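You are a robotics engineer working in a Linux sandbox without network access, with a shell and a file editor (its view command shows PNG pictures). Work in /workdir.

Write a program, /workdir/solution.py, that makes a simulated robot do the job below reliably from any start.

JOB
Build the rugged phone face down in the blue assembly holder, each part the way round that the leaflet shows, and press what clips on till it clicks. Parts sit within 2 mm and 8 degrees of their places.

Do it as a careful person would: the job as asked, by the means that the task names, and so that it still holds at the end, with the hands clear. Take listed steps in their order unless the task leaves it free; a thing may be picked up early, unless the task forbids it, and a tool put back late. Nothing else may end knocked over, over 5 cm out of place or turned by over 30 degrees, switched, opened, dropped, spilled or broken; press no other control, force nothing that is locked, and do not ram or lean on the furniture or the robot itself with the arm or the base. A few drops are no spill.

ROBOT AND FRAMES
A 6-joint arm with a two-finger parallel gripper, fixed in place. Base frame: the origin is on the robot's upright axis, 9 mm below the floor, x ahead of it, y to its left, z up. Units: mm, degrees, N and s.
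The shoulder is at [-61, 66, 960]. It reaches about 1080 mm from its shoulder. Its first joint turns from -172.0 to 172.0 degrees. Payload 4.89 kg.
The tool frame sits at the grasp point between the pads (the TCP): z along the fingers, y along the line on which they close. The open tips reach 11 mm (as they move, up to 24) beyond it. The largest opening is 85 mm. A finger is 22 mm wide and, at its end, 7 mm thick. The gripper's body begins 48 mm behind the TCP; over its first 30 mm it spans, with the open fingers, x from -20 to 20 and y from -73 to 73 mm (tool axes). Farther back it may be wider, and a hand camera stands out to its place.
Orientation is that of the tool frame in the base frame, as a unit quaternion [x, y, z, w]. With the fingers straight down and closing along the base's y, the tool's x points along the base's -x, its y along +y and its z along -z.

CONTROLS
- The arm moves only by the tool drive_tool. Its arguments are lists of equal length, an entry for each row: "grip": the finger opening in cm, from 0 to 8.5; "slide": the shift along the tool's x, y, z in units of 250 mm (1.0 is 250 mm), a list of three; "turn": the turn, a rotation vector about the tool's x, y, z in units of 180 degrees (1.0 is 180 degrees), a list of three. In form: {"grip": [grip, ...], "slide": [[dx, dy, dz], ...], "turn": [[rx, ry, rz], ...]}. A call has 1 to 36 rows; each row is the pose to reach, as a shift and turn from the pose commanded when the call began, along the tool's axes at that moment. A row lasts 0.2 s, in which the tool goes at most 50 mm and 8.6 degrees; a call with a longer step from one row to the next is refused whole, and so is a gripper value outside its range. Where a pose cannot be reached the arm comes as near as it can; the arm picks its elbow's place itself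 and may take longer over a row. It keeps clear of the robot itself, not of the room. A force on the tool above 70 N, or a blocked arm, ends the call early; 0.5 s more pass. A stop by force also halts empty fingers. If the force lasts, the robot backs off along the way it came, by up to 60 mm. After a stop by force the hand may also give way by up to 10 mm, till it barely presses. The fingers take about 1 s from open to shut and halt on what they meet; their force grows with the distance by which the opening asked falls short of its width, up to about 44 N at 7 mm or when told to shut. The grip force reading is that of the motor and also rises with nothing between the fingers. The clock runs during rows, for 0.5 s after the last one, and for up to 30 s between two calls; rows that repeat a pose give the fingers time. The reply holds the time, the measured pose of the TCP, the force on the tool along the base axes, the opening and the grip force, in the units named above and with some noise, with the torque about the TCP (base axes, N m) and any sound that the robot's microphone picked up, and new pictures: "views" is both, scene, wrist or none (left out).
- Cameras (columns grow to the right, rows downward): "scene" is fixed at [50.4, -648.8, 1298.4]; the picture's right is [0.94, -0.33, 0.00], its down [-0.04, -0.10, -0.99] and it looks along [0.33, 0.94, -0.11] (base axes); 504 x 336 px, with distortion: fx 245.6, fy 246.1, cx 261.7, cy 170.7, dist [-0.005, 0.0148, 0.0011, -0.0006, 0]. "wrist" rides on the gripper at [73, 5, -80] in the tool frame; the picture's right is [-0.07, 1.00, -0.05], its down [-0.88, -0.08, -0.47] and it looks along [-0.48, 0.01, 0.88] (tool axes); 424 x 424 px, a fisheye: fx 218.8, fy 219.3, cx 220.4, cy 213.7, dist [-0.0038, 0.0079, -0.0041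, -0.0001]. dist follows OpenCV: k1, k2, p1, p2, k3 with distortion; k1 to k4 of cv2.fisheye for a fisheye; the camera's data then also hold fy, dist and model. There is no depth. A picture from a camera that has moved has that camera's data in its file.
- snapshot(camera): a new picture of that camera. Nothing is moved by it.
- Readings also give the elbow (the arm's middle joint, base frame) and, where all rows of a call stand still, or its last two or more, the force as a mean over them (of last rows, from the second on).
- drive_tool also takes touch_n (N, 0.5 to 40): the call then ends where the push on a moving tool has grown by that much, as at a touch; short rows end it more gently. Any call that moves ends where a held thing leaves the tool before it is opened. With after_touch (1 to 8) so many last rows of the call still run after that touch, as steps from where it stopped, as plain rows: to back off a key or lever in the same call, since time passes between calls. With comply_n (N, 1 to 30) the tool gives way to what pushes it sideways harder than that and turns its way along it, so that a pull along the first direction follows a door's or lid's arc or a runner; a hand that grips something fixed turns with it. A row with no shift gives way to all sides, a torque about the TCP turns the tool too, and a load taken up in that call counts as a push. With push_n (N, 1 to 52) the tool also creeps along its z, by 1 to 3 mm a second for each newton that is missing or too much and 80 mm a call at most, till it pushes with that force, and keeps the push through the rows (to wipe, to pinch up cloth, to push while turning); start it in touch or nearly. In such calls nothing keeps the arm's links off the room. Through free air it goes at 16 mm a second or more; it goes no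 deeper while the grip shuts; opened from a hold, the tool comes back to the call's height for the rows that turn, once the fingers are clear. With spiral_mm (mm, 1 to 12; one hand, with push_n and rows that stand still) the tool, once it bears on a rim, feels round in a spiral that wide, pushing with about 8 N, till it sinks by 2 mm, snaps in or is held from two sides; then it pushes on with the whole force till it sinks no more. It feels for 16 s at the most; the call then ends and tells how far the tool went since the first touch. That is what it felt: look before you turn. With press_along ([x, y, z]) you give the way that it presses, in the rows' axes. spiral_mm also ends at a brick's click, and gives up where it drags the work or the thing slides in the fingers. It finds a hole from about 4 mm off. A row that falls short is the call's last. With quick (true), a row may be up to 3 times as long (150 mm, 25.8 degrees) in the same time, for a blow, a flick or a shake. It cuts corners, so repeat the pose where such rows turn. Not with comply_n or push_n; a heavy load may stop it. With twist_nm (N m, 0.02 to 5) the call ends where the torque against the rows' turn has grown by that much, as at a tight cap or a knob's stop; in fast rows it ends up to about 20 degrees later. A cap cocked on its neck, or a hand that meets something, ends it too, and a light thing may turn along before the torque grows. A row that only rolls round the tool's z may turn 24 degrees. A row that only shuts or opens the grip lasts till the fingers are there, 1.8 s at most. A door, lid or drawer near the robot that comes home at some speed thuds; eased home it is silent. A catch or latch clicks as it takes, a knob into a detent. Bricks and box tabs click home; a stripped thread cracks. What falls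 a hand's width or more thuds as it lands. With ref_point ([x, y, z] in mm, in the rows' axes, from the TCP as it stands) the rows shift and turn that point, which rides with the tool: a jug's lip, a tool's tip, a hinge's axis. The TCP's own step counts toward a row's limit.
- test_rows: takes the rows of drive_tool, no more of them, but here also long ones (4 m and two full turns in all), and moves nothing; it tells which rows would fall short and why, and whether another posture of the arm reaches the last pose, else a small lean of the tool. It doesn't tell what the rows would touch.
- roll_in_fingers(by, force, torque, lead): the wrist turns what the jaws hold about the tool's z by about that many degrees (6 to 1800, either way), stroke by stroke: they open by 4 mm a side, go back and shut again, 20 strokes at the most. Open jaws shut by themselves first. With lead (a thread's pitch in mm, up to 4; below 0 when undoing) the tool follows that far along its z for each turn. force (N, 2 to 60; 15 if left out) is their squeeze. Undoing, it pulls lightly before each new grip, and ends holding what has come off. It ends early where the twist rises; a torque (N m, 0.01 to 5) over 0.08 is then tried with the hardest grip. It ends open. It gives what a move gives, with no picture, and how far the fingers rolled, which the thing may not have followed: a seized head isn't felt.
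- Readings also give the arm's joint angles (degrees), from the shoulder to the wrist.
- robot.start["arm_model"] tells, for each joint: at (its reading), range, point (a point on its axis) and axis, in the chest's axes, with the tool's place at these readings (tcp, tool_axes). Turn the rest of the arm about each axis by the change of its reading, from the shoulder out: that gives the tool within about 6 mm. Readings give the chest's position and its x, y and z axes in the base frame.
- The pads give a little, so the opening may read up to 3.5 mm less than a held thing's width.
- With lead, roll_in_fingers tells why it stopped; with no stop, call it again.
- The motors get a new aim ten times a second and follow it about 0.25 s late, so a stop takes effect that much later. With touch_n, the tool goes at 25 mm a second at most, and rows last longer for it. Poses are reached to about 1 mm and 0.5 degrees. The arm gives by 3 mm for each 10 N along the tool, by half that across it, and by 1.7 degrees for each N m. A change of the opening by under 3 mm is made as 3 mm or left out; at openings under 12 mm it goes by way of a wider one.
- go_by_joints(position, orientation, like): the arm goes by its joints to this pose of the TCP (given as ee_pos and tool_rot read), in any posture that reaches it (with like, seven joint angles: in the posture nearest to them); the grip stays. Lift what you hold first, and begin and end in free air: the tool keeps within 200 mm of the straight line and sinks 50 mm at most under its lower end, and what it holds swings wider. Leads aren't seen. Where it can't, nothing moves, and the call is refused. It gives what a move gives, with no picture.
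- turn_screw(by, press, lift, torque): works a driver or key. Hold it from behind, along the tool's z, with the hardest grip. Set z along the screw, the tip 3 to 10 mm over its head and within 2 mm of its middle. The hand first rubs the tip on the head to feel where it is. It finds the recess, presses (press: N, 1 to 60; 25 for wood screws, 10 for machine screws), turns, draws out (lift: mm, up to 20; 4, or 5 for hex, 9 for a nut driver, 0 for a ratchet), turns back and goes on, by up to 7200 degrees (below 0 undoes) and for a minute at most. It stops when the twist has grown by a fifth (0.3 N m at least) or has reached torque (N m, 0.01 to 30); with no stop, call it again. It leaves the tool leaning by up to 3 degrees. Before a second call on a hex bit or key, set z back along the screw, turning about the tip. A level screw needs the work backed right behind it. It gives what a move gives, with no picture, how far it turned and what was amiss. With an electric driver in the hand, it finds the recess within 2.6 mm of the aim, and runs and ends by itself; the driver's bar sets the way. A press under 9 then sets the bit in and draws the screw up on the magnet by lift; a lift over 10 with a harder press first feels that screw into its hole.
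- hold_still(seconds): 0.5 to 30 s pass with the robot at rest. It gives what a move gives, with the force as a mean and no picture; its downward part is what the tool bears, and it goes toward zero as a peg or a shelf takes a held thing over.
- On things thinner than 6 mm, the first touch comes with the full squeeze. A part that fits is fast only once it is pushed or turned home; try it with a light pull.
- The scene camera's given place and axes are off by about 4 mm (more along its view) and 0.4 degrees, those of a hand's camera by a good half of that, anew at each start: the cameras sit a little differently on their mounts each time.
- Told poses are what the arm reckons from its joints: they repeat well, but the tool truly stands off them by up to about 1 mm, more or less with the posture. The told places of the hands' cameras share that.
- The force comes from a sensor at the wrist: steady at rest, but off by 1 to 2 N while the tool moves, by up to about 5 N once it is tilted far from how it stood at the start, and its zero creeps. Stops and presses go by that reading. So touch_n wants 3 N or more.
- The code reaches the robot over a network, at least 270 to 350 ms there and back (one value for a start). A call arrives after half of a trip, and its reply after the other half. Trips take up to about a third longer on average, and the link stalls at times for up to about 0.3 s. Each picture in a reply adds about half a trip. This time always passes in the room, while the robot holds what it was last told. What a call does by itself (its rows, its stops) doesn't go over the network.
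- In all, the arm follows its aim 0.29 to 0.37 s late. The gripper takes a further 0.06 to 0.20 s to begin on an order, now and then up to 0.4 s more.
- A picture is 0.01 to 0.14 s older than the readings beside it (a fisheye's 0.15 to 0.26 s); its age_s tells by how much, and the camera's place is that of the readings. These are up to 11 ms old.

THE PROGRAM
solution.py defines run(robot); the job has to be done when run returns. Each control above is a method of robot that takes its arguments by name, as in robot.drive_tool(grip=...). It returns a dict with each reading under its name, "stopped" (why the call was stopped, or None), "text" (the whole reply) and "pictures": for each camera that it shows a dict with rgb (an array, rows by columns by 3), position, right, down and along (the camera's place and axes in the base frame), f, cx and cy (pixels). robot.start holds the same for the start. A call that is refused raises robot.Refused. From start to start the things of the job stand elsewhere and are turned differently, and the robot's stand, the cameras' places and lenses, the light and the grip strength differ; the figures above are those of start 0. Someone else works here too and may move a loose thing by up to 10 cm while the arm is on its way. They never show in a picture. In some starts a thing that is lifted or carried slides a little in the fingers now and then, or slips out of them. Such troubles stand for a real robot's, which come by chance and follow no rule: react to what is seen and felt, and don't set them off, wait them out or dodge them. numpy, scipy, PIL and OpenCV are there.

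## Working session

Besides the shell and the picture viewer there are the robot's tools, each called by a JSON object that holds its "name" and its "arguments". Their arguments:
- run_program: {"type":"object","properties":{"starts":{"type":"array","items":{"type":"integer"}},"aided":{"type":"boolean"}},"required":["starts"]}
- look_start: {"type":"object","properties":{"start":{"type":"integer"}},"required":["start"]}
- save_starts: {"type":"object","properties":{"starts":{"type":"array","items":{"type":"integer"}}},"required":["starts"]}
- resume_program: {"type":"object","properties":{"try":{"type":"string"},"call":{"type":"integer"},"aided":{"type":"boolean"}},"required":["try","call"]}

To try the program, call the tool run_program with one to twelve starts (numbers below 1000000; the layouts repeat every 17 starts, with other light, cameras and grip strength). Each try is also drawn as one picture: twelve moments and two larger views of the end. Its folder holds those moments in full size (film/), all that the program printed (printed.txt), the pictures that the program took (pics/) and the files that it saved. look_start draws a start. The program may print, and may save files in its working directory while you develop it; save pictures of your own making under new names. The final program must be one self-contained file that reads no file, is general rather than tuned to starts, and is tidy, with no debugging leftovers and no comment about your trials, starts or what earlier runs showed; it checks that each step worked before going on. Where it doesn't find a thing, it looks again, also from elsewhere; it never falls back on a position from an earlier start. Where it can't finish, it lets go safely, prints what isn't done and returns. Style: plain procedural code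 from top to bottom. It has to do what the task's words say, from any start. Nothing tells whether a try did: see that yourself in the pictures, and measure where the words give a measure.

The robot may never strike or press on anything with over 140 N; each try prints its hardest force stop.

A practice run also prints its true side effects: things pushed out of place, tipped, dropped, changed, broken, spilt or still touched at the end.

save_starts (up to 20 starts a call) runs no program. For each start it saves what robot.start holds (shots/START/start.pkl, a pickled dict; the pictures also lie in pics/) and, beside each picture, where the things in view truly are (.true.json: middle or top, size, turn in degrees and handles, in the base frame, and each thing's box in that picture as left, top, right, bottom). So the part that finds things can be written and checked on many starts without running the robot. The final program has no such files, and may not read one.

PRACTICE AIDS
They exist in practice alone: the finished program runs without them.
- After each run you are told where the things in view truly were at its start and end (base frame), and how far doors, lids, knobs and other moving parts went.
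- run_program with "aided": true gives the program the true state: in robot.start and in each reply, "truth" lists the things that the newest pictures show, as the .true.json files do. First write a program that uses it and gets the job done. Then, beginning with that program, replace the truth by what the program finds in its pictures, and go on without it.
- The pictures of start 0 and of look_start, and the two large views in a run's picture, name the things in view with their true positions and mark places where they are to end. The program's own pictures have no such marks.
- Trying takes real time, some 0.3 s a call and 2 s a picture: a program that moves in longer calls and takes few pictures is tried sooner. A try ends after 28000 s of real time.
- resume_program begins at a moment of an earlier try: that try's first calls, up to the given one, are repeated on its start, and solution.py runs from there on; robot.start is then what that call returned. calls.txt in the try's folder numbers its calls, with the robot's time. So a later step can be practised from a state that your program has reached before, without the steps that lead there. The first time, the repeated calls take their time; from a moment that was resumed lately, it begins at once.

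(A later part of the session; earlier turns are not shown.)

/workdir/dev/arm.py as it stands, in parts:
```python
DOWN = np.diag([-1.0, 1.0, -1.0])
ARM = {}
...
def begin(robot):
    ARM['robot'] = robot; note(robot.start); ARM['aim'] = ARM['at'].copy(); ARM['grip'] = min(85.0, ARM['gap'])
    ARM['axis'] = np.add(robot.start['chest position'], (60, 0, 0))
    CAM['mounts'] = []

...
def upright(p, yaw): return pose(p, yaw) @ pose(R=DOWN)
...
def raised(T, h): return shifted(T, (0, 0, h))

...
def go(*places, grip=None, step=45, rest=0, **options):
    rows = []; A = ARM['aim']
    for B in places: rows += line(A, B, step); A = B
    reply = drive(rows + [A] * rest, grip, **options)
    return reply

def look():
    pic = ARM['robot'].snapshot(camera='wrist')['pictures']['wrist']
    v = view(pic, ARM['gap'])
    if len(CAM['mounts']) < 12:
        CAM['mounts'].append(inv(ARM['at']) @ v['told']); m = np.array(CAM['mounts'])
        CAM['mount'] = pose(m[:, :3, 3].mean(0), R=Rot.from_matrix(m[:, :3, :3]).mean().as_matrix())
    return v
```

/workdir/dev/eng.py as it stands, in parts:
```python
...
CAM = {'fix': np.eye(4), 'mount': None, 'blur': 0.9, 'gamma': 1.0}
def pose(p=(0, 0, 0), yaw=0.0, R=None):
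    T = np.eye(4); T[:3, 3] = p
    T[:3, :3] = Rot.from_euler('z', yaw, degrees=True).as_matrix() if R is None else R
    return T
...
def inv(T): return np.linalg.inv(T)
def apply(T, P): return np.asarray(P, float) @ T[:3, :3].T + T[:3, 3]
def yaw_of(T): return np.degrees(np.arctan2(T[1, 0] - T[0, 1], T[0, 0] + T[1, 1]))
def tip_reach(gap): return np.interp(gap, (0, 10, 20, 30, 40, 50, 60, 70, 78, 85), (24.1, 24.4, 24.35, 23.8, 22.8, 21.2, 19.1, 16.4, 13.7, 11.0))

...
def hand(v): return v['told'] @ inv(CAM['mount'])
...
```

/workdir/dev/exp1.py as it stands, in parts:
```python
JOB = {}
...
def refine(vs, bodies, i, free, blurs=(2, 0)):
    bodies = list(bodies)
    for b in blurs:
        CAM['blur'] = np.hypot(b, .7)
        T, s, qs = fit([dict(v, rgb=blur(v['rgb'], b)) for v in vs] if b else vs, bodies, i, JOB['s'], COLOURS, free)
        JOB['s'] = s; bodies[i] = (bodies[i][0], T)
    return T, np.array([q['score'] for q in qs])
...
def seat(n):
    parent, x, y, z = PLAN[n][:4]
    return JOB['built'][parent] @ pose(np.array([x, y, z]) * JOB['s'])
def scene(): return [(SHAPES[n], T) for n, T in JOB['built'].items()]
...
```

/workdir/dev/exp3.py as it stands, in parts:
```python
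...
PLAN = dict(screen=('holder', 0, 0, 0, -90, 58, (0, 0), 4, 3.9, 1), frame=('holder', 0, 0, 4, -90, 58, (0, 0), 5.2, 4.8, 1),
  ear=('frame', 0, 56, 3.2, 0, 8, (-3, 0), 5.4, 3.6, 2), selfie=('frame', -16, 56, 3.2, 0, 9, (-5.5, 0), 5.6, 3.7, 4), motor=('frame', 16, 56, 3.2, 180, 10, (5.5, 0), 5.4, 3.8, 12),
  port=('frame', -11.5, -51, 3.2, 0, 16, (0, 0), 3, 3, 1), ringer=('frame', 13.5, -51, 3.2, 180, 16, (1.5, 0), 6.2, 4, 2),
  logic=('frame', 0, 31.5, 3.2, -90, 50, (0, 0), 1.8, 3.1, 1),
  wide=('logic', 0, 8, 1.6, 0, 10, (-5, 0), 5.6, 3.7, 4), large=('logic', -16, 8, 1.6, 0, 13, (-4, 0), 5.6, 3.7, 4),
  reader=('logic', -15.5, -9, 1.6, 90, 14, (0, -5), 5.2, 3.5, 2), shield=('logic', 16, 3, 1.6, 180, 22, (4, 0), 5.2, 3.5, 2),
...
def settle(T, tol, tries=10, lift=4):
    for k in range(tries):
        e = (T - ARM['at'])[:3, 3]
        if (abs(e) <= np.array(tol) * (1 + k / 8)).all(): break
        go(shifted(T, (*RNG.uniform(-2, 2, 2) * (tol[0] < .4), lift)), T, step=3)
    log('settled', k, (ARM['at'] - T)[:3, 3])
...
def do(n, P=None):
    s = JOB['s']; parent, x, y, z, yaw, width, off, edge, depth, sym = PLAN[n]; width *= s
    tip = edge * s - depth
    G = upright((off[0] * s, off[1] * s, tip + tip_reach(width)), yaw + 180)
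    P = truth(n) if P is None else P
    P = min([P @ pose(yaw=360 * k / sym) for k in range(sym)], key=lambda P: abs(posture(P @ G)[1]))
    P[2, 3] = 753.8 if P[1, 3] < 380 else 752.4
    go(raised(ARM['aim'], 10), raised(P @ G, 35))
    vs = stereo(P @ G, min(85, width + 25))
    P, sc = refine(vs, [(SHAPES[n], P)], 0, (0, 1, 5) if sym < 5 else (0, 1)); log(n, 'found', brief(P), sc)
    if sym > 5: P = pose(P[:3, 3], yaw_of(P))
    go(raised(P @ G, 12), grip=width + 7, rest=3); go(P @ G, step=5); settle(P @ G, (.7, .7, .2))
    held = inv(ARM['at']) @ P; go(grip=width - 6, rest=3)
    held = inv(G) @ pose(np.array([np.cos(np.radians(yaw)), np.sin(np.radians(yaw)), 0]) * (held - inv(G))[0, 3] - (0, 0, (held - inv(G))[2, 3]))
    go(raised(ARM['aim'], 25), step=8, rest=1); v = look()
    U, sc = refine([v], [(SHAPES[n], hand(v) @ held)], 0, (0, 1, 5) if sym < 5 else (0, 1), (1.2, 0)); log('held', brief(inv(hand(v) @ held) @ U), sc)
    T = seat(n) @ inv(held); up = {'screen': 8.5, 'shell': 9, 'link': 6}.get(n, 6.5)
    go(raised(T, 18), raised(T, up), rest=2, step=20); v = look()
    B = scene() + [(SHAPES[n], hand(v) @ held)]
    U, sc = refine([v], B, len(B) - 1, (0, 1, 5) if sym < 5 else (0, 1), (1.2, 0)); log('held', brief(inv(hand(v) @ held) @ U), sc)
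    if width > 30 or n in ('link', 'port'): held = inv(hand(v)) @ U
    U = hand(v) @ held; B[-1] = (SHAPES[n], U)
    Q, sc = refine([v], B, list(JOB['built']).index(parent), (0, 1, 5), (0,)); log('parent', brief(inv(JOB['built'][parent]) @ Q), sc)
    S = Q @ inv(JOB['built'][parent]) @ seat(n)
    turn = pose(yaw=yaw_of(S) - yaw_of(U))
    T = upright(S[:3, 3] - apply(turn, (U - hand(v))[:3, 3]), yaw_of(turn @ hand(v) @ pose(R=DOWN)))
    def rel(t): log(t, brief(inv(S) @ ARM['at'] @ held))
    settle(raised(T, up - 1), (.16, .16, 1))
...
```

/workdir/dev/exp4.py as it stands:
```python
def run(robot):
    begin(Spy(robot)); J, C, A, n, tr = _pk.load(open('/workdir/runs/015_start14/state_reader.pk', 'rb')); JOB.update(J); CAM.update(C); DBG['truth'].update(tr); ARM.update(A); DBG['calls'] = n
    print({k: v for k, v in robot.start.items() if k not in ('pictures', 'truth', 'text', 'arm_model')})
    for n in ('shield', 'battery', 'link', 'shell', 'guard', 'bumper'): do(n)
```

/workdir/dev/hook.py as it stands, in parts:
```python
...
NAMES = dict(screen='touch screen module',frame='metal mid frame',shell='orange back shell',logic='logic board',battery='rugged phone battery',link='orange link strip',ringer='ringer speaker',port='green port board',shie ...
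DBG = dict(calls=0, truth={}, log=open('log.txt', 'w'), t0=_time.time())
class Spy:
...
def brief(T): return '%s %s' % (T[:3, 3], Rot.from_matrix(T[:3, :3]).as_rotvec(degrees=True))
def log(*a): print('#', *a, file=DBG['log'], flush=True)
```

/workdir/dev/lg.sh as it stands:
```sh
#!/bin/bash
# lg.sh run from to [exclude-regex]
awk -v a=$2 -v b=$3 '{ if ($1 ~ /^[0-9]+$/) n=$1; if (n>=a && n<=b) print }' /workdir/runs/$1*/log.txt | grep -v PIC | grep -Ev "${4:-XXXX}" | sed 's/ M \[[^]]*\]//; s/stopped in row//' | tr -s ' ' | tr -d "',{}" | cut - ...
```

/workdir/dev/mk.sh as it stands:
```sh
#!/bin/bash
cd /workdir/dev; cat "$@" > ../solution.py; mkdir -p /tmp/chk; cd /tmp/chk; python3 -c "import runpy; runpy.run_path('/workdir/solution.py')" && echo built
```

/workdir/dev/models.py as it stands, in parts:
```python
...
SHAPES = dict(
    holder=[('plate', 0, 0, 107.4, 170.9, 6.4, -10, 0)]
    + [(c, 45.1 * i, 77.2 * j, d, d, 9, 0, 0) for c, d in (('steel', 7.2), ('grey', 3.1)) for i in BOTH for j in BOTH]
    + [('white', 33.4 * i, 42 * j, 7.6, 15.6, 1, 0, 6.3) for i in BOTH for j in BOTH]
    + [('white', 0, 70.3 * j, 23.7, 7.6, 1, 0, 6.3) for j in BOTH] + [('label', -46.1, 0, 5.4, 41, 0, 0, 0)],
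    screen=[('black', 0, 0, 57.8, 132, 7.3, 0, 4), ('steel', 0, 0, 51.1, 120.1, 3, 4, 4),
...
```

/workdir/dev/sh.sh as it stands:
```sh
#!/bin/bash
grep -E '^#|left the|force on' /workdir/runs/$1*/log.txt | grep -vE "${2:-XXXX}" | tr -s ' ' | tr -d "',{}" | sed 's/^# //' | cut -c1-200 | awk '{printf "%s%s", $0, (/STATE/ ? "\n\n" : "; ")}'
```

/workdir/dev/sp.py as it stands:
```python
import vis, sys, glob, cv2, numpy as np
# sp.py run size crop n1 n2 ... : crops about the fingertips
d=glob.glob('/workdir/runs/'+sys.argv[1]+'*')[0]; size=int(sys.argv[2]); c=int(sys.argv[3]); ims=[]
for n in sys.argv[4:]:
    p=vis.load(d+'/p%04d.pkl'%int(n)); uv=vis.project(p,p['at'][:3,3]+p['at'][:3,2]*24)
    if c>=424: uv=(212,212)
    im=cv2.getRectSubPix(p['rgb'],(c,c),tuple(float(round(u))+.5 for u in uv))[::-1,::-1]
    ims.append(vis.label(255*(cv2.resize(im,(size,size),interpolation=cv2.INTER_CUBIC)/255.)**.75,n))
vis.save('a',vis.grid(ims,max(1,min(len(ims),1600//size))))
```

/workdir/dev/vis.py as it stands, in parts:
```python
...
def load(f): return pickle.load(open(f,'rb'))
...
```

{"name": "resume_program", "arguments": {"try": "015_start14", "call": 436, "aided": true}}

```text
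start 14: the program crashed; ended at 918 s after 12 calls; force stops 2, the hardest at 72 N; side effects: none; picture: runs/016_start14/film.png
truly, at the start (base frame, mm): touch screen module middle [524.0, 653.0, 755.0], turned -90.0 degrees; logic board middle [652.0, 656.0, 755.0], turned -87.0 degrees; ringer speaker middle [590.0, 103.0, 757.0], turned 93.0 degrees; green port board middle [541.0, 239.0, 757.0], turned 64.0 degrees; rugged phone battery middle [651.0, 573.0, 756.0], turned -90.0 degrees; metal mid frame middle [524.0, 572.0, 756.0], turned -90.0 degrees; large camera middle [637.0, 99.0, 757.0], turned 67.0 degrees; copper shield can middle [640.0, 147.0, 757.0], turned -91.0 degrees; white card reader middle [587.0, 196.0, 757.0], turned -114.0 degrees; orange link strip middle [652.0, 494.0, 756.0], turned -90.0 degrees; orange back shell middle [525.0, 492.0, 758.0], turned -90.0 degrees; black lens guard middle [535.0, 172.0, 757.0], turned -91.0 degrees; module board middle [562.0, 172.0, 748.0], turned -91.0 degrees; square microscope column middle [570.0, -43.0, 766.0], turned -85.0 degrees; stand parts board middle [628.0, -111.0, 748.0], turned -85.0 degrees; leaflet middle [870.0, 482.0, 876.0], turned -82.0 degrees
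truly, at the end (base frame, mm): touch screen module middle [601.0, 381.0, 752.0], turned -85.0 degrees; logic board middle [630.0, 384.0, 758.0], turned -84.0 degrees; ringer speaker middle [556.0, 365.0, 760.0], turned 95.0 degrees; green port board middle [554.0, 388.0, 760.0], turned -85.0 degrees; rugged phone battery middle [651.0, 573.0, 756.0], turned -90.0 degrees; metal mid frame middle [601.0, 381.0, 757.0], turned -85.0 degrees; copper shield can middle [638.0, 177.0, 750.0], turned -111.0 degrees; orange link strip middle [652.0, 494.0, 756.0], turned -90.0 degrees; orange back shell middle [525.0, 492.0, 758.0], turned -90.0 degrees; black lens guard middle [535.0, 172.0, 757.0], turned -91.0 degrees; black rubber bumper middle [484.0, 104.0, 757.0], turned 89.0 degrees; black rubber bumper middle [483.0, 197.0, 757.0], turned -91.0 degrees; black rubber bumper middle [482.0, 150.0, 757.0], turned -91.0 degrees; black rubber bumper middle [586.0, 145.0, 757.0], turned 92.0 degrees; module board middle [562.0, 172.0, 748.0], turned -91.0 degrees; square microscope column middle [570.0, -43.0, 766.0], turned -85.0 degrees
{'stopped': None, 'time_s': 898.9, 'ee_pos': [616.1, 396.2, 797.6], 'tool_rot': [0.999, 0.051, 0.0, -0.001], 'wrist_force': [0.3, 0.6, 0.6], 'mean force': [0.45, 0.57, 0.59], 'moment': [-0.08, 0.03, 0.05], 'finger_gap': 38.1, 'grasp_force': 0.0, 'joint angles': [24.1, 39.0, 0.0, 90.7, 129.7, 89.9, -161.7], 'elbow': [302.2, 116.1, 1289.9], "joints allow a turn about the tool's z of": [330.0, -10.0], 'chest position': [-0.1, 0.1, 959.9], 'chest axes': [[1.0, 0.0, 0.0], [0.0, 1.0, 0.0], [0.0, 0.0, 1.0]], 'stops so far': '2, the hardest at 72 N'}
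Traceback (most recent call last):
  File "solution.py", line 483, in run
    for n in ('shield', 'battery', 'link', 'shell', 'guard', 'bumper'): do(n)
                                                                        ~~^^^
  File "solution.py", line 443, in do
    Q, sc = refine([v], B, list(JOB['built']).index(parent), (0, 1, 5), (0,)); log('parent', brief(inv(JOB['built'][parent]) @ Q), sc)
            ~~~~~~^^^^^^^^^^^^^^^^^^^^^^^^^^^^^^^^^^^^^^^^^^^^^^^^^^^^^^^^^^^
  File "solution.py", line 308, in refine
    T, s, qs = fit([dict(v, rgb=blur(v['rgb'], b)) for v in vs] if b else vs, bodies, i, JOB['s'], COLOURS, free)
               ~~~^^^^^^^^^^^^^^^^^^^^^^^^^^^^^^^^^^^^^^^^^^^^^^^^^^^^^^^^^^^^^^^^^^^^^^^^^^^^^^^^^^^^^^^^^^^^^^^
  File "solution.py", line 149, in fit
    d[free] = np.linalg.solve(H[np.ix_(free, free)] + 1e-3 * np.eye(len(free)), g[free])
                              ~^^^^^^^^^^^^^^^^^^^^
TypeError: 'int' object is not subscriptable
```

```bash
cd /workdir; dev/sh.sh 016 'push1|hover'
```

```text
shield found [639.63 146.32 753.8 ] [ 0. 0. 88.36] [0.84 0.79]; settled 0 [ 0.27 0.17 -0.15]; held [-0.2 0.09 0. ] [ 0. 0. -1.39] [0.67]; 448 do 917.2 [638.4 196.6 803.4] F [0.1 0.1 0.6] M [-0.03 -0.03 0.02] gap 14.4 14.1 0.0 stops so far: 2 the hardest at 72 N | stopped in row 5: the held thing left the tool; the commanded pose is now ; held [-0.97 -1.3 0. ] [ 0. 0. -10.08] [0.09]; 
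```

```bash
cd /workdir/dev; python3 - <<'E'
s=open('exp3.py').read()
s=s.replace("    P[2, 3] = 753.8 if P[1, 3] < 380 else 752.4\n","    P[2, 3] = (753.8 if P[1, 3] < 380 else 752.4) if P[2, 3] > 751 else P[2, 3] - .3\n    if P[2, 3] < 751 and tip < .2: G = raised(G, .2 - tip)\n")
s=s.replace("    B = scene() + [(SHAPES[n], hand(v) @ held)]\n","    if ARM['gap'] < width - 2:\n        go(raised(ARM['aim'], 80), grip=85, rest=2); look(); log('dropped', DBG['truth'].get(NAMES[n])); return do(n)\n    B = scene() + [(SHAPES[n], hand(v) @ held)]\n")
open('exp3.py','w').write(s)
E
./mk.sh eng.py models.py arm.py hook.py exp1.py exp3.py exp4.py
```

```text
built
```

{"name": "resume_program", "arguments": {"try": "015_start14", "call": 436, "aided": true}}

```text
start 14: the program ran to its end; ended at 1427 s after 247 calls; force stops 2, the hardest at 70 N; side effects: none; picture: runs/017_start14/film.png
truly, at the start (base frame, mm): touch screen module middle [524.0, 653.0, 755.0], turned -90.0 degrees; logic board middle [652.0, 656.0, 755.0], turned -87.0 degrees; ringer speaker middle [590.0, 103.0, 757.0], turned 93.0 degrees; green port board middle [541.0, 239.0, 757.0], turned 64.0 degrees; rugged phone battery middle [651.0, 573.0, 756.0], turned -90.0 degrees; metal mid frame middle [524.0, 572.0, 756.0], turned -90.0 degrees; large camera middle [637.0, 99.0, 757.0], turned 67.0 degrees; copper shield can middle [640.0, 147.0, 757.0], turned -91.0 degrees; white card reader middle [587.0, 196.0, 757.0], turned -114.0 degrees; orange link strip middle [652.0, 494.0, 756.0], turned -90.0 degrees; orange back shell middle [525.0, 492.0, 758.0], turned -90.0 degrees; black lens guard middle [535.0, 172.0, 757.0], turned -91.0 degrees; module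 board middle [562.0, 172.0, 748.0], turned -91.0 degrees; square microscope column middle [570.0, -43.0, 766.0], turned -85.0 degrees; stand parts board middle [628.0, -111.0, 748.0], turned -85.0 degrees; leaflet middle [870.0, 482.0, 876.0], turned -82.0 degrees
truly, at the end (base frame, mm): orange back shell middle [601.0, 381.0, 764.0], turned -85.0 degrees; black lens guard middle [637.0, 391.0, 769.0], turned -85.0 degrees; black rubber bumper middle [551.0, 358.0, 769.0], turned -87.0 degrees; black rubber bumper middle [483.0, 197.0, 757.0], turned -91.0 degrees; black rubber bumper middle [482.0, 150.0, 757.0], turned -91.0 degrees; black rubber bumper middle [586.0, 145.0, 757.0], turned 92.0 degrees; module board middle [562.0, 172.0, 748.0], turned -91.0 degrees; phone parts board middle [575.0, 572.0, 750.0], turned -90.0 degrees; leaflet middle [870.0, 482.0, 876.0], turned -82.0 degrees; square microscope column middle [570.0, -43.0, 766.0], turned -85.0 degrees
{'stopped': None, 'time_s': 898.9, 'ee_pos': [616.1, 396.2, 797.6], 'tool_rot': [0.999, 0.051, 0.0, -0.001], 'wrist_force': [0.3, 0.6, 0.6], 'mean force': [0.45, 0.57, 0.59], 'moment': [-0.08, 0.03, 0.05], 'finger_gap': 38.1, 'grasp_force': 0.0, 'joint angles': [24.1, 39.0, 0.0, 90.7, 129.7, 89.9, -161.7], 'elbow': [302.2, 116.1, 1289.9], "joints allow a turn about the tool's z of": [330.0, -10.0], 'chest position': [-0.1, 0.1, 959.9], 'chest axes': [[1.0, 0.0, 0.0], [0.0, 1.0, 0.0], [0.0, 0.0, 1.0]], 'stops so far': '2, the hardest at 72 N'}
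```

```bash
cd /workdir; dev/sh.sh 017 'push1|hover'; grep heard runs/017*/log.txt | sed 's/.*heard/heard/' | cut -c1-20 | sort | uniq -c
```

```text
shield found [639.63 146.32 753.8 ] [ 0. 0. 88.48] [0.84 0.79]; settled 2 [ 0.17 -0.23 0.05]; held [0.38 0.1 0. ] [ 0. 0. -1.58] [0.64]; held [0.64 0.05 0. ] [ 0. -0. -0.21] [0.82]; parent [ 0.83 -1.27 0. ] [ 0. 0. -0.77] [0.65]; settled 1 [ 0.14 0.1 -0.48]; touch [-0.06 -0.29 1.4 ] [-0.09 -0.24 -0.06]; push4 [-0.16 -0.28 1.4 ] [-0.09 -0.24 -0.06]; wiggle [-0.07 0.05 1.4 ] [-0.01 -0.16 -0.06]; wiggle [-0.35 -0.16 1.3 ] [-0.09 -0.24 -0.06]; placed [ 0.11 -0.14 3.82] [0. 0. 0.28] [0.82 0.67] [[[635.0 369.0 762.0] [13.0 20.0 5.0] 94.0 0 [760.0 765.0]]]; top 1.0757412533524757; top 10 0.28 None; top 20 -0.82 snap; pressed [ 1.07 -0.33 3.81] [0. 0. 0.03] [0.6 0.68] [[[634.0 369.0 761.0] [13.0 20.0 5.0] 94.0 0 [759.0 763.0]]]; STATE shield 474 80.50146842002869

battery found [650.94 572.71 752.4 ] [ 0. 0. -89.47] [0.69 0.72]; settled 0 [-0.24 0.29 -0.04]; held [-0.03 -0.05 0. ] [-0. 0. 0.02] [0.71]; held [0.2 0.02 0. ] [-0. 0. 0.04] [0.76]; parent [0.44 0.14 0. ] [0. 0. 0.26] [0.79]; settled 4 [ 0.16 -0.1 0.08]; touch [ 0.08 -0.05 0.28] [-0.01 -0.11 0.29]; push4 [-0.15 0.17 0.28] [0. 0. 0.29]; placed [-0.13 -0. 0.32] [0. 0. 0.1] [0.78 0.76] [[[588.0 380.0 760.0] [43.0 48.0 6.0] -84.0 0 [757.0 763.0]]]; top 0.01762250534488885; top 10 -0.08 None; 504 do 1037.5 push_n: 20 [589.5 380.0 786.1] F [-4.31 -2.1 19.12] M [-0.05 0.08 0.02] gap 0.0 0.0 37.1 stops so far: 3 the hardest at 72 N | stopped in row 10: the force on the tool passed its limit a; top 20 0.12 None; 505 do 1039.5 push_n: 30 [589.7 380.3 786.1] F [-4.6 -2.34 20.94] M [-0.02 0.07 -0.01] gap 0.0 0.0 36.6 stops so far: 4 the hardest at 72 N | stopped in row 6: the force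 on the tool passed its limit a; top 30 0.12 None; top 40 -0.08 None; top 52 -0.18 None; pressed [-0.85 1.18 0.14] [ 0. 0. -0.28] [0.76 0.83] [[[589.0 381.0 760.0] [43.0 48.0 6.0] -85.0 0 [757.0 763.0]]]; STATE battery 513 156.60636258125305

link found [651.6 493.72 752.4 ] [ 0. 0. -89.66] [0.88 0.74]; settled 1 [ 0.3 0.12 -0.14]; held [-0.3 -0.38 0. ] [0. 0. 1.] [0.87]; held [-0.25 -0.44 0. ] [-0. 0. 0.55] [0.93]; parent [-0.24 0.91 0. ] [ 0. 0. -0.36] [0.87]; settled 1 [ 0.18 -0.12 0.28]; touch [0.24 0.02 2.98] [ 0.45 -0.14 -0.07]; push4 [0.21 0.27 2.89] [ 0.34 -0.02 -0.07]; wiggle [-0.12 -0.15 2.89] [ 0.23 -0.01 -0.07]; wiggle [-0. 0.04 2.89] [ 0.23 -0.01 -0.07]; placed [-0.07 -0.55 -8.41] [ 0. 0. -1.01] [0.47 0.43] [[[600.0 383.0 763.0] [14.0 67.0 5.0] -84.0 1 [760.0 766.0]]]; top 0.3757412533526576; top 10 -0.02 None; top 20 -0.32 None; top 30 -0.52 None; top 40 -0.62 None; top 52 -0.72 None; top -0.6242587466473424; top 10 -0.82 None; top 20 -1.32 None; top 30 -1.42 None; top 40 -1.02 None; top 52 -1.12 None; pressed [-0.52 -1.19 -8.49] [ 0. 0. -1.83] [0.42 0.46] [[[599.0 383.0 763.0] [14.0 67.0 5.0] -86.0 0 [760.0 766.0]]]; STATE link 562 363.48704957962036

shell found [524.78 491.06 752.4 ] [ 0. 0. -89.53] [0.92 0.76]; settled 4 [ 0.02 -0.06 -0.09]; held [-0.08 0.53 0. ] [ 0. -0. 0.1] [0.92]; held [-0.06 0.54 0. ] [0. 0. 0.12] [0.9]; parent [-0. -0. 0.] [ 0. 0. -0.03] [0.89]; settled 5 [-0.21 -0.17 -0.06]; touch [-0.03 0.11 2.34] [ 0. 0. -0.15]; push4 [-0.11 0.37 2.24] [ 0.11 -0.01 -0.15]; wiggle [0.38 0.17 2.24] [ 0. 0. -0.15]; wiggle [0.46 0.01 2.24] [ 0.11 -0.01 -0.15]; placed [ 0.73 -0.21 2.31] [ 0. 0. -0.33] [0.93 0.91] [[[601.0 381.0 765.0] [54.0 122.0 9.0] -85.0 0 [760.0 769.0]]]; top 2.351805306388769; top 10 2.05 None; top 20 0.85 snap; pressed [0.53 0.03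 1.37] [ 0. 0. -0.35] [0.92 0.89] [[[601.0 381.0 764.0] [54.0 122.0 9.0] -85.0 0 [759.0 768.0]]]; STATE shell 605 447.66367506980896

guard found [534.75 171.89 753.8 ] [ -0. -0. -91.01] [0.76 0.94]; settled 0 [ 0.45 0.21 -0.08]; held [-0.32 0.08 0. ] [ 0. -0. 0.33] [0.92]; held [-0.42 0.06 0. ] [-0. -0. 0.11] [0.92]; parent [-0.82 -0.95 0. ] [0. 0. 0.12] [0.85]; settled 1 [-0.09 -0.1 -0.01]; touch [0.33 0.79 2.79] [-0.24 0.09 -0.13]; push4 [0.26 0.81 2.69] [ 0. 0. -0.13]; wiggle [0.63 0.84 2.69] [-0.08 0.08 -0.13]; wiggle [0.23 0.78 2.69] [-0.08 0.08 -0.13]; placed [-0.25 0.76 2.83] [0. 0. 0.07] [0.69 0.91] [[[637.0 392.0 770.0] [33.0 18.0 5.0] -85.0 0 [767.0 772.0]]]; top 2.5697506114174757; top 10 2.17 None; top 20 1.87 None; top 30 0.77 snap; pressed [0.09 0.97 1.4 ] [ 0. 0. -0.26] [0.69 0.9 ] [[[637.0 391.0 769.0] [33.0 18.0 5.0] -85.0 0 [766.0 771.0]]]; STATE guard 641 530.2248201370239

bumper found [483.69 103.67 753.8 ] [ 0. 0. 89.] [0.92 0.86]; settled 3 [ 0.37 -0.28 -0.24]; held [0.03 0.52 0. ] [-0. -0. -0.] [0.8]; held [-0.98 0.26 0. ] [ 0. -0. 0.] [0.69]; parent [-0.85 -0.17 0. ] [0. 0. 0.01] [0.95]; settled 3 [ 0.15 -0. -0.21]; touch [-0.32 0.21 2.89] [-0.1 0.23 -0.15]; push4 [-0.36 0.27 2.7 ] [ 0. 0.11 -0.15]; wiggle [-0.3 0.36 2.5 ] [ 0.01 0.23 -0.15]; wiggle [-0.28 0.06 2.6 ] [ 0. 0.11 -0.15]; placed [-0.51 -0.04 2.58] [ 0. 0. -0.] [0.96 0.94] []; top 1.8988099854211669; top 10 1.5 None; top 20 1.4 None; top 30 1.0 None; top 40 0.9 None; top 52 0.8 None; pressed [0.33 0.36 2.77] [ 0. 0. -0.] [0.95 0.86] []; STATE bumper 684 643.5354974269867

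      4 heard: snap | stops 
```

```bash
cd /workdir/dev; ls ../runs/017*/ | grep -E 'p05[1-6]|p06[6-8]' | tr '\n' ' '; ./lg.sh 017 528 558 stereo | sed 's/stops so far.*//' | grep -v '^#'; python3 sp.py 017 530 150 $(ls ../runs/017*/ | grep -E 'p05[2-6]' | sed 's/p0//;s/.pkl//' | tail -6)
```

```text
p0511.pkl p0513.pkl p0516.pkl p0518.pkl p0524.pkl p0526.pkl p0536.pkl p0538.pkl p0560.pkl p0562.pkl p0565.pkl p0567.pkl p0668.pkl p0670.pkl p0682.pkl p0684.pkl 528 do 1079.7 touch_n: 3 [589.8 379.9 786.5] F [0.6 0.6 0.7] gap 1.4 7.3 47.0 
529 do 1082.2 push_n: 4 [590.1 379.9 786.4] F [0.27 0.18 3.88] gap 1.4 7.3 46.6 
530 do/wiggle 1088.2 push_n: 4 [589.7 380.2 786.4] F [0.01 1.09 4.14] gap 1.4 7.3 47.1 
531 do/wiggle 1094.1 push_n: 4 [589.9 380.1 786.4] F [0.33 0.84 4.07] gap 1.4 7.3 46.8 
532 do 1096.2 push_n: 1.5 [589.9 380.2 786.4] F [0.65 0.37 1.47] gap 1.4 7.3 46.8 
533 do 1098.0 [589.9 380.2 786.5] F [0.65 0.3 0.93] gap 12.3 12.1 0.0 
534 do 1099.5 [589.5 380.2 801.9] F [0.6 0.7 -0.4] gap 12.3 12.1 0.2 
539 do 1109.1 [617.2 382.6 798.8] F [-0.16 -0.1 0.3] gap 0.0 0.0 37.7 
540 do 1110.7 [617.5 382.6 790.7] F [0.5 0.8 0.8] gap 0.0 0.0 37.8 
541 do 1112.9 touch_n: 3 [617.5 382.7 787.1] F [0.1 0.1 1.8] gap 0.0 0.0 37.6 
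542 do 1115.8 push_n: 10 [617.5 382.9 786.7] F [-0.21 -0.7 8.89] gap 0.0 0.0 36.9 
543 do 1118.7 push_n: 20 [617.6 383.0 786.4] F [-2.35 -2.12 19.22] gap 0.0 0.0 36.7 
544 do 1121.7 push_n: 30 [617.8 383.1 786.2] F [-5.17 -3.55 28.85] gap 0.0 0.0 37.2 
545 do 1124.6 push_n: 40 [617.9 383.2 786.1] F [-8.0 -4.93 39.03] gap 0.0 0.0 37.2 
546 do 1127.5 push_n: 52 [618.0 383.1 786.0] F [-10.63 -3.92 50.93] gap 0.0 0.0 36.7 
547 do 1130.5 push_n: 2 [617.3 382.9 787.1] F [-0.64 0.17 8.98] gap 0.0 0.0 38.1 
548 do 1132.2 [617.1 382.7 806.4] F [-0.4 0.0 0.5] gap 0.0 0.0 37.5 
549 do 1134.5 [558.4 381.7 798.2] F [0.42 -0.07 0.36] gap 0.0 0.0 37.7 
550 do 1135.9 [558.4 381.8 790.5] F [0.2 -0.1 0.9] gap 0.0 0.0 38.0 
551 do 1138.3 touch_n: 3 [558.7 381.8 786.1] F [-0.3 0.0 1.7] gap 0.0 0.0 37.7 
552 do 1141.2 push_n: 10 [558.5 382.0 785.9] F [-0.48 0.9 9.04] gap 0.0 0.0 37.2 
553 do 1144.2 push_n: 20 [558.6 382.6 785.4] F [-1.89 1.23 19.02] gap 0.0 0.0 36.9 
554 do 1147.2 push_n: 30 [559.2 382.2 785.3] F [-4.24 -0.77 30.02] gap 0.0 0.0 37.1 
555 do 1150.3 push_n: 40 [559.8 381.9 785.7] F [-5.8 -2.35 39.51] gap 0.0 0.0 36.9 
556 do 1153.2 push_n: 52 [560.2 381.9 785.6] F [-6.95 -5.72 50.07] gap 0.0 0.0 36.3 
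557 do 1156.2 push_n: 2 [558.3 381.9 786.0] F [-0.68 0.23 8.62] gap 0.0 0.0 37.2 
558 do 1158.2 [558.1 381.8 806.7] F [0.5 0.4 -0.4] gap 0.0 0.0 38.2 
```

View /workdir/pics/a.png

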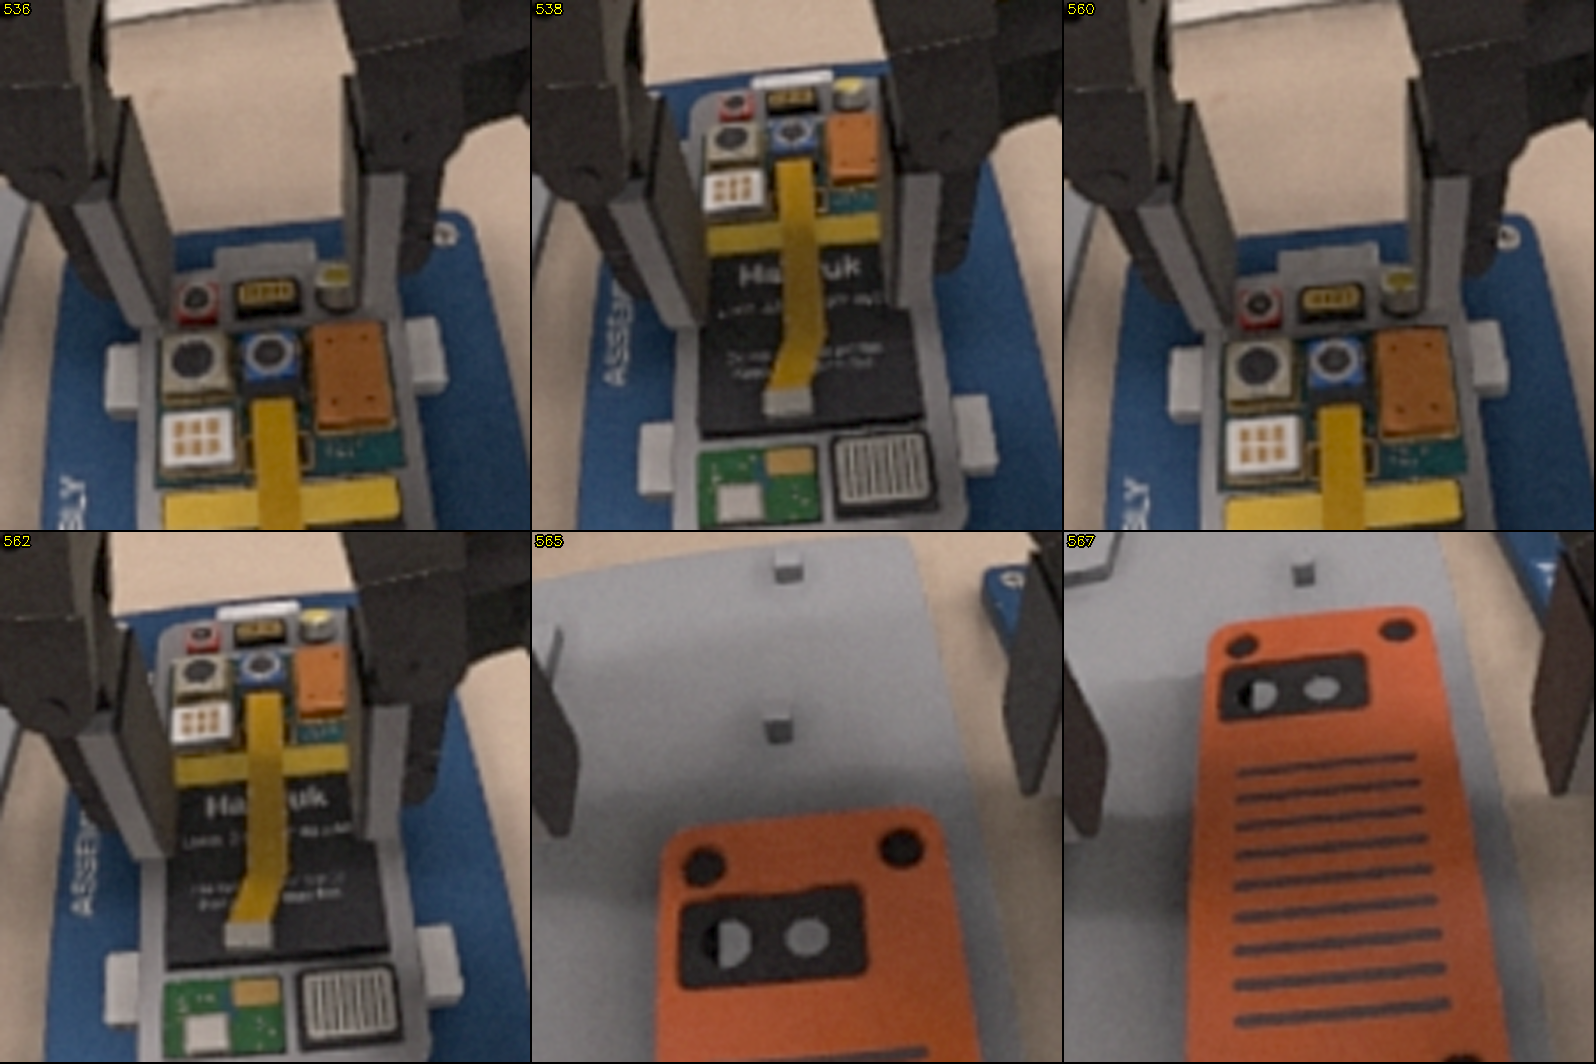

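```bash
cd /workdir/dev; ./lg.sh 017 519 528 stereo | sed 's/stops so far.*//' ; python3 sp.py 017 530 130 518 524 526 670 682 684; python3 -c "
import vis
for n in (518,524,526,536,538,560,562):
    p=vis.load('/workdir/runs/017_start14/p%04d.pkl'%n); print(n,p['at'][:3,3],[list(t.values())[1:6] for t in p['truth'] if 'link' in t['name']])
for n in (668,670,682,684):
    p=vis.load('/workdir/runs/017_start14/p%04d.pkl'%n); print(n,p['at'][:3,3],[list(t.values())[1:6] for t in p['truth'] if 'bumper' in t['name'] and t['centre'][1]>300])
"
```

```text
519 do 1064.1 [651.8 492.3 790.3] F [0.0 0.64 0.72] gap 14.4 14.3 0.0 
520 do 1065.7 [651.9 492.4 777.7] F [0.3 0.1 0.3] gap 14.4 14.3 0.2 
521 do/settle 1067.4 [651.9 492.4 778.1] F [0.0 0.3 0.7] gap 14.4 14.3 0.0 
# settled 1 [ 0.3 0.12 -0.14]
522 do 1069.3 [651.9 492.5 778.0] F [0.1 0.34 0.73] gap 1.4 7.3 46.5 
523 do 1071.3 [651.6 492.2 803.3] F [0.0 -0.3 0.1] gap 1.4 7.3 46.3 
# held [-0.3 -0.38 0. ] [0. 0. 1.] [0.87]
525 do 1074.8 [588.8 380.0 789.8] F [0.19 0.12 0.82] gap 1.4 7.3 46.9 
# held [-0.25 -0.44 0. ] [-0. 0. 0.55] [0.93]
# parent [-0.24 0.91 0. ] [ 0. 0. -0.36] [0.87]
527 do/settle 1077.8 [590.0 380.0 788.8] F [0.4 0.5 0.9] gap 1.4 7.3 46.9 
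# settled 1 [ 0.18 -0.12 0.28]
# hover [0.16 0.23 5.28] [ 0.45 -0.14 -0.07]
528 do 1079.7 touch_n: 3 [589.8 379.9 786.5] F [0.6 0.6 0.7] gap 1.4 7.3 47.0 
# touch [0.24 0.02 2.98] [ 0.45 -0.14 -0.07]
518 [651.7 492.5 792.3] [[[652.0, 494.0, 756.0], [14.0, 67.0, 5.0], -90.0, 0, [753.0, 758.0]]]
524 [651.6 492.2 803.3] [[[652.0, 494.0, 780.0], [14.0, 67.0, 5.0], -90.0, 0, [778.0, 783.0]]]
526 [588.8 380.  789.8] [[[589.0, 382.0, 767.0], [14.0, 67.0, 5.0], -85.0, 2, [764.0, 770.0]]]
536 [648.8 385.8 797.2] [[[600.0, 383.0, 763.0], [14.0, 67.0, 5.0], -84.0, 1, [760.0, 766.0]]]
538 [589.1 380.6 797.6] [[[600.0, 383.0, 763.0], [14.0, 67.0, 5.0], -84.0, 1, [760.0, 766.0]]]
560 [649.1 385.6 797.8] [[[599.0, 383.0, 763.0], [14.0, 67.0, 5.0], -86.0, 0, [760.0, 766.0]]]
562 [588.9 379.9 797.7] [[[599.0, 383.0, 763.0], [14.0, 67.0, 5.0], -86.0, 0, [760.0, 766.0]]]
668 [486.8 353.  804.1] [[[551.0, 359.0, 770.0], [8.0, 8.0, 5.0], -86.0, 0, [767.0, 773.0]]]
670 [546.3 357.9 803.7] [[[551.0, 359.0, 770.0], [8.0, 8.0, 5.0], -86.0, 0, [767.0, 773.0]]]
682 [485.6 352.6 802.8] [[[551.0, 358.0, 769.0], [8.0, 8.0, 5.0], -87.0, 0, [766.0, 771.0]]]
684 [546.1 358.1 803.3] [[[551.0, 358.0, 769.0], [8.0, 8.0, 5.0], -87.0, 0, [766.0, 771.0]]]
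```

View /workdir/pics/a.png

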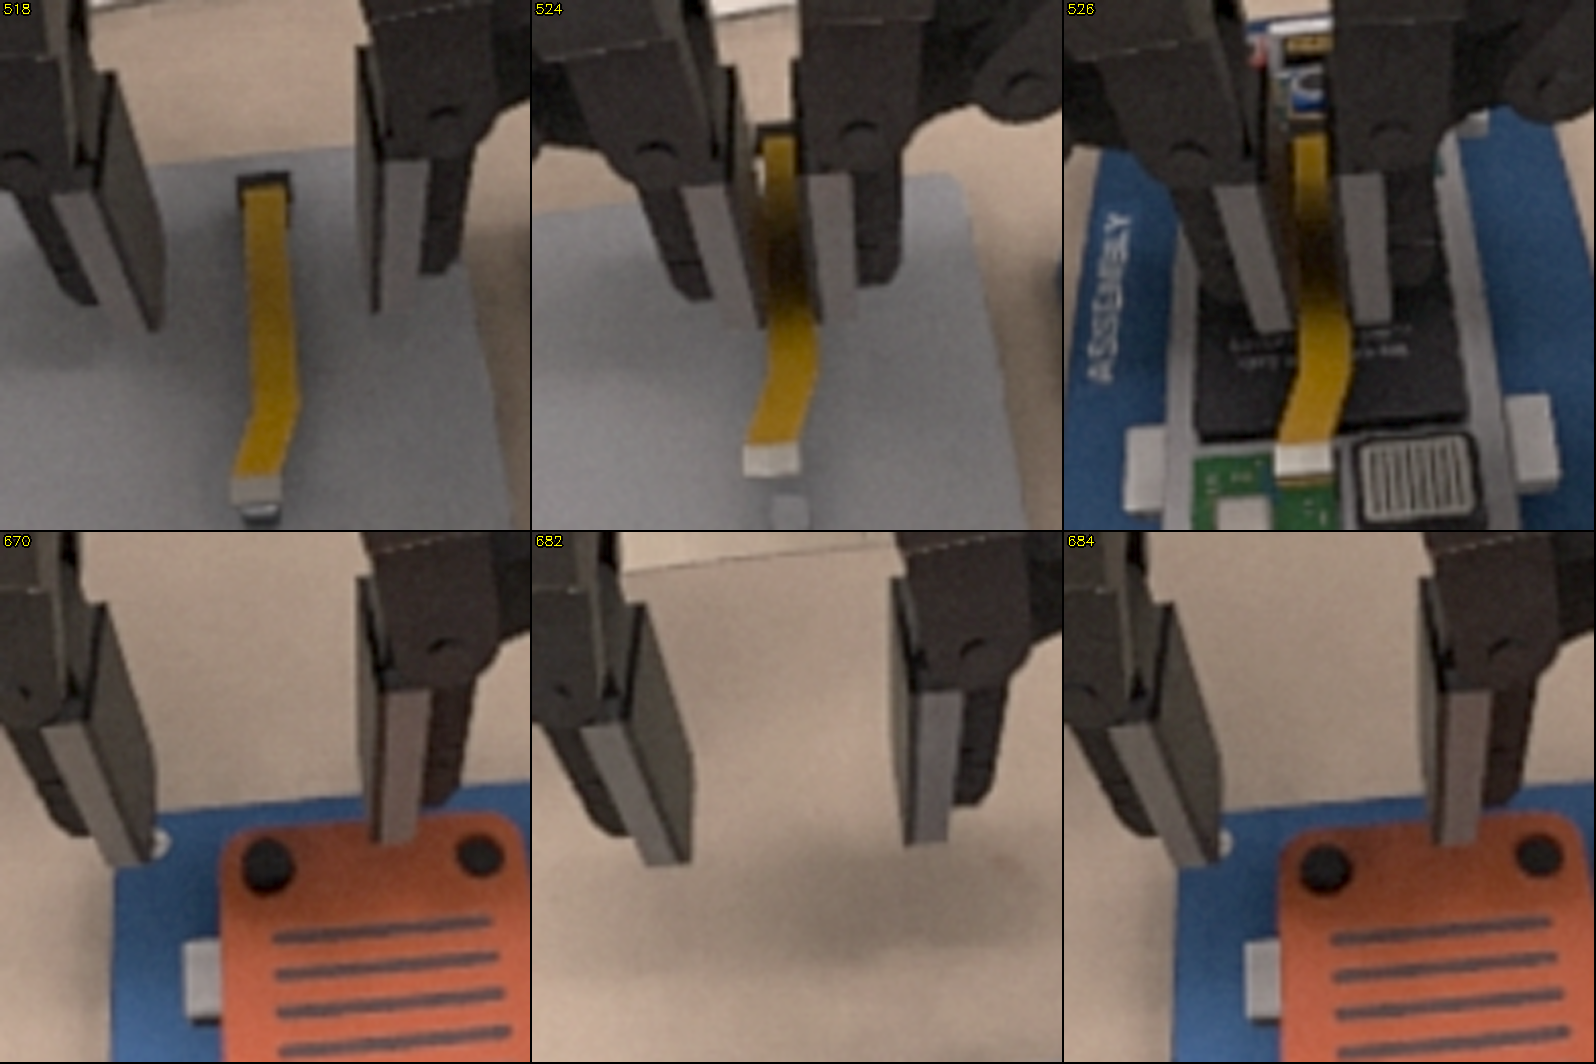

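```bash
cd /workdir/dev; grep heard ../runs/017*/log.txt | cut -c1-100; cat > exp4.py <<'E'
def tr(t, n='link'):
    look(); log(t, DBG['calls'], ARM['at'][:3, 3], ARM['force'], ARM['gap'], ARM['reply'].get('heard'), list(DBG['truth'][NAMES[n]].values())[1:6])
def run(robot):
    begin(Spy(robot)); J, C, A, n, t = _pk.load(open('/workdir/runs/017_start14/state_battery.pk', 'rb')); JOB.update(J); CAM.update(C); DBG['truth'].update(t); ARM.update(A); DBG['calls'] = n
    n = 'link'; s = JOB['s']; parent, x, y, z, yaw, width, off, edge, depth, sym = PLAN[n]; width *= s
    P = pose((651.6, 493.72, 752.4), -89.66); G = upright((off[0] * s, off[1] * s, edge * s - depth + tip_reach(width)), yaw + 180)
    for yy in (0, 33):
      K = P @ upright((1.44, yy * s, 4.8 + 24.1), 90)
      go(raised(K, 12), grip=0, rest=4)
      for h in (1, -1, -3):
        go(raised(K, h), step=1, touch_n=3); tr('probe')
      go(raised(K, 12)); tr('up')
    go(raised(P @ G, 12), grip=width + 7, rest=3); go(P @ G, step=5); settle(P @ G, (.7, .7, .2))
    held = inv(ARM['at']) @ P; go(grip=width - 6, rest=3); tr('grip')
    T = seat(n) @ inv(held); up = 6
    go(raised(ARM['aim'], 20), raised(T, 15), raised(T, up), rest=2, step=20); v = look(); tr('hover')
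    B = scene() + [(SHAPES[n], hand(v) @ held)]
    U, sc = refine([v], B, len(B) - 1, (0, 1, 5), (1.2, 0)); log('held', brief(inv(hand(v) @ held) @ U), sc); held = inv(hand(v)) @ U; B[-1] = (SHAPES[n], U)
    Q, sc = refine([v], B, list(JOB['built']).index(parent), (0, 1, 5), (0,)); log('parent', brief(inv(JOB['built'][parent]) @ Q), sc)
    S = Q @ inv(JOB['built'][parent]) @ seat(n); turn = pose(yaw=yaw_of(S) - yaw_of(U))
    T = upright(S[:3, 3] - apply(turn, (U - hand(v))[:3, 3]), yaw_of(turn @ hand(v) @ pose(R=DOWN)))
    settle(raised(T, up - 1), (.16, .16, 1)); tr('settled')
    go(raised(ARM['aim'], -up - 5), step=.8, touch_n=3); tr('touch')
    go(grip=12.3, rest=3, free=False); tr('open'); go(raised(ARM['aim'], 15), step=5); tr('up')
    for px, py, pyaw in ((1.55, 33, 0), (-2.8, -33.7, 0)):
        K = S @ upright((px * s, py * s, 4.8 + tip_reach(0)), pyaw)
        go(raised(K, 12), grip=0, rest=5); go(raised(K, 5), step=4); go(raised(K, -5), step=1, touch_n=3); tr('top')
        for f in (10, 20, 30): go(rest=10, push_n=f); tr(f)
        go(raised(K, 20), step=5); tr('up')
E
./mk.sh eng.py models.py arm.py hook.py exp1.py exp3.py exp4.py
```

```text
468 do 969.5 {'push_n': 20} [634.9, 369.4, 785.9] F [-1.65, -0.6, 18.58] M [-0.03, 0.23, 0.01] gap 0
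599 do 1239.0 {'push_n': 20} [601.6, 381.6, 791.1] F [-2.4, -1.9, 18.88] M [-0.1, 0.1, 0.02] gap 0.0
635 do 1315.5 {'push_n': 30} [637.0, 390.6, 793.8] F [-4.81, -2.71, 28.58] M [-0.18, 0.09, 0.03] gap
673 do 1398.4 {'touch_n': 3} [550.8, 358.5, 795.3] F [0.3, 1.0, 0.9] M [-0.17, 0.02, 0.02] gap 0.0 0
built
```

{"name": "resume_program", "arguments": {"try": "017_start14", "call": 512, "aided": true}}

```text
start 14: the program ran to its end; ended at 1158 s after 68 calls; force stops 2, the hardest at 70 N; side effects: none; picture: runs/018_start14/film.png
truly, at the start (base frame, mm): touch screen module middle [524.0, 653.0, 755.0], turned -90.0 degrees; logic board middle [652.0, 656.0, 755.0], turned -87.0 degrees; ringer speaker middle [590.0, 103.0, 757.0], turned 93.0 degrees; green port board middle [541.0, 239.0, 757.0], turned 64.0 degrees; rugged phone battery middle [651.0, 573.0, 756.0], turned -90.0 degrees; metal mid frame middle [524.0, 572.0, 756.0], turned -90.0 degrees; large camera middle [637.0, 99.0, 757.0], turned 67.0 degrees; copper shield can middle [640.0, 147.0, 757.0], turned -91.0 degrees; white card reader middle [587.0, 196.0, 757.0], turned -114.0 degrees; orange link strip middle [652.0, 494.0, 756.0], turned -90.0 degrees; orange back shell middle [525.0, 492.0, 758.0], turned -90.0 degrees; black lens guard middle [535.0, 172.0, 757.0], turned -91.0 degrees; module board middle [562.0, 172.0, 748.0], turned -91.0 degrees; square microscope column middle [570.0, -43.0, 766.0], turned -85.0 degrees; stand parts board middle [628.0, -111.0, 748.0], turned -85.0 degrees; leaflet middle [870.0, 482.0, 876.0], turned -82.0 degrees
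truly, at the end (base frame, mm): touch screen module middle [601.0, 381.0, 752.0], turned -85.0 degrees; logic board middle [633.0, 386.0, 760.0], turned -85.0 degrees; red selfie camera middle [652.0, 402.0, 761.0], turned 5.0 degrees; ear speaker middle [653.0, 386.0, 760.0], turned 95.0 degrees; coin motor middle [655.0, 371.0, 761.0], turned -29.0 degrees; green port board middle [554.0, 387.0, 760.0], turned -84.0 degrees; rugged phone battery middle [588.0, 380.0, 760.0], turned -85.0 degrees; metal mid frame middle [601.0, 381.0, 757.0], turned -85.0 degrees; large camera middle [639.0, 401.0, 763.0], turned -175.0 degrees; blue wide camera middle [640.0, 386.0, 763.0], turned 6.0 degrees; copper shield can middle [637.0, 371.0, 763.0], turned 93.0 degrees; white card reader middle [623.0, 399.0, 763.0], turned 95.0 degrees; orange link strip middle [591.0, 383.0, 763.0], turned -84.0 degrees; orange back shell middle [525.0, 492.0, 758.0], turned -90.0 degrees; black lens guard middle [535.0, 172.0, 757.0], turned -91.0 degrees; black rubber bumper middle [482.0, 150.0, 757.0], turned -91.0 degrees
```

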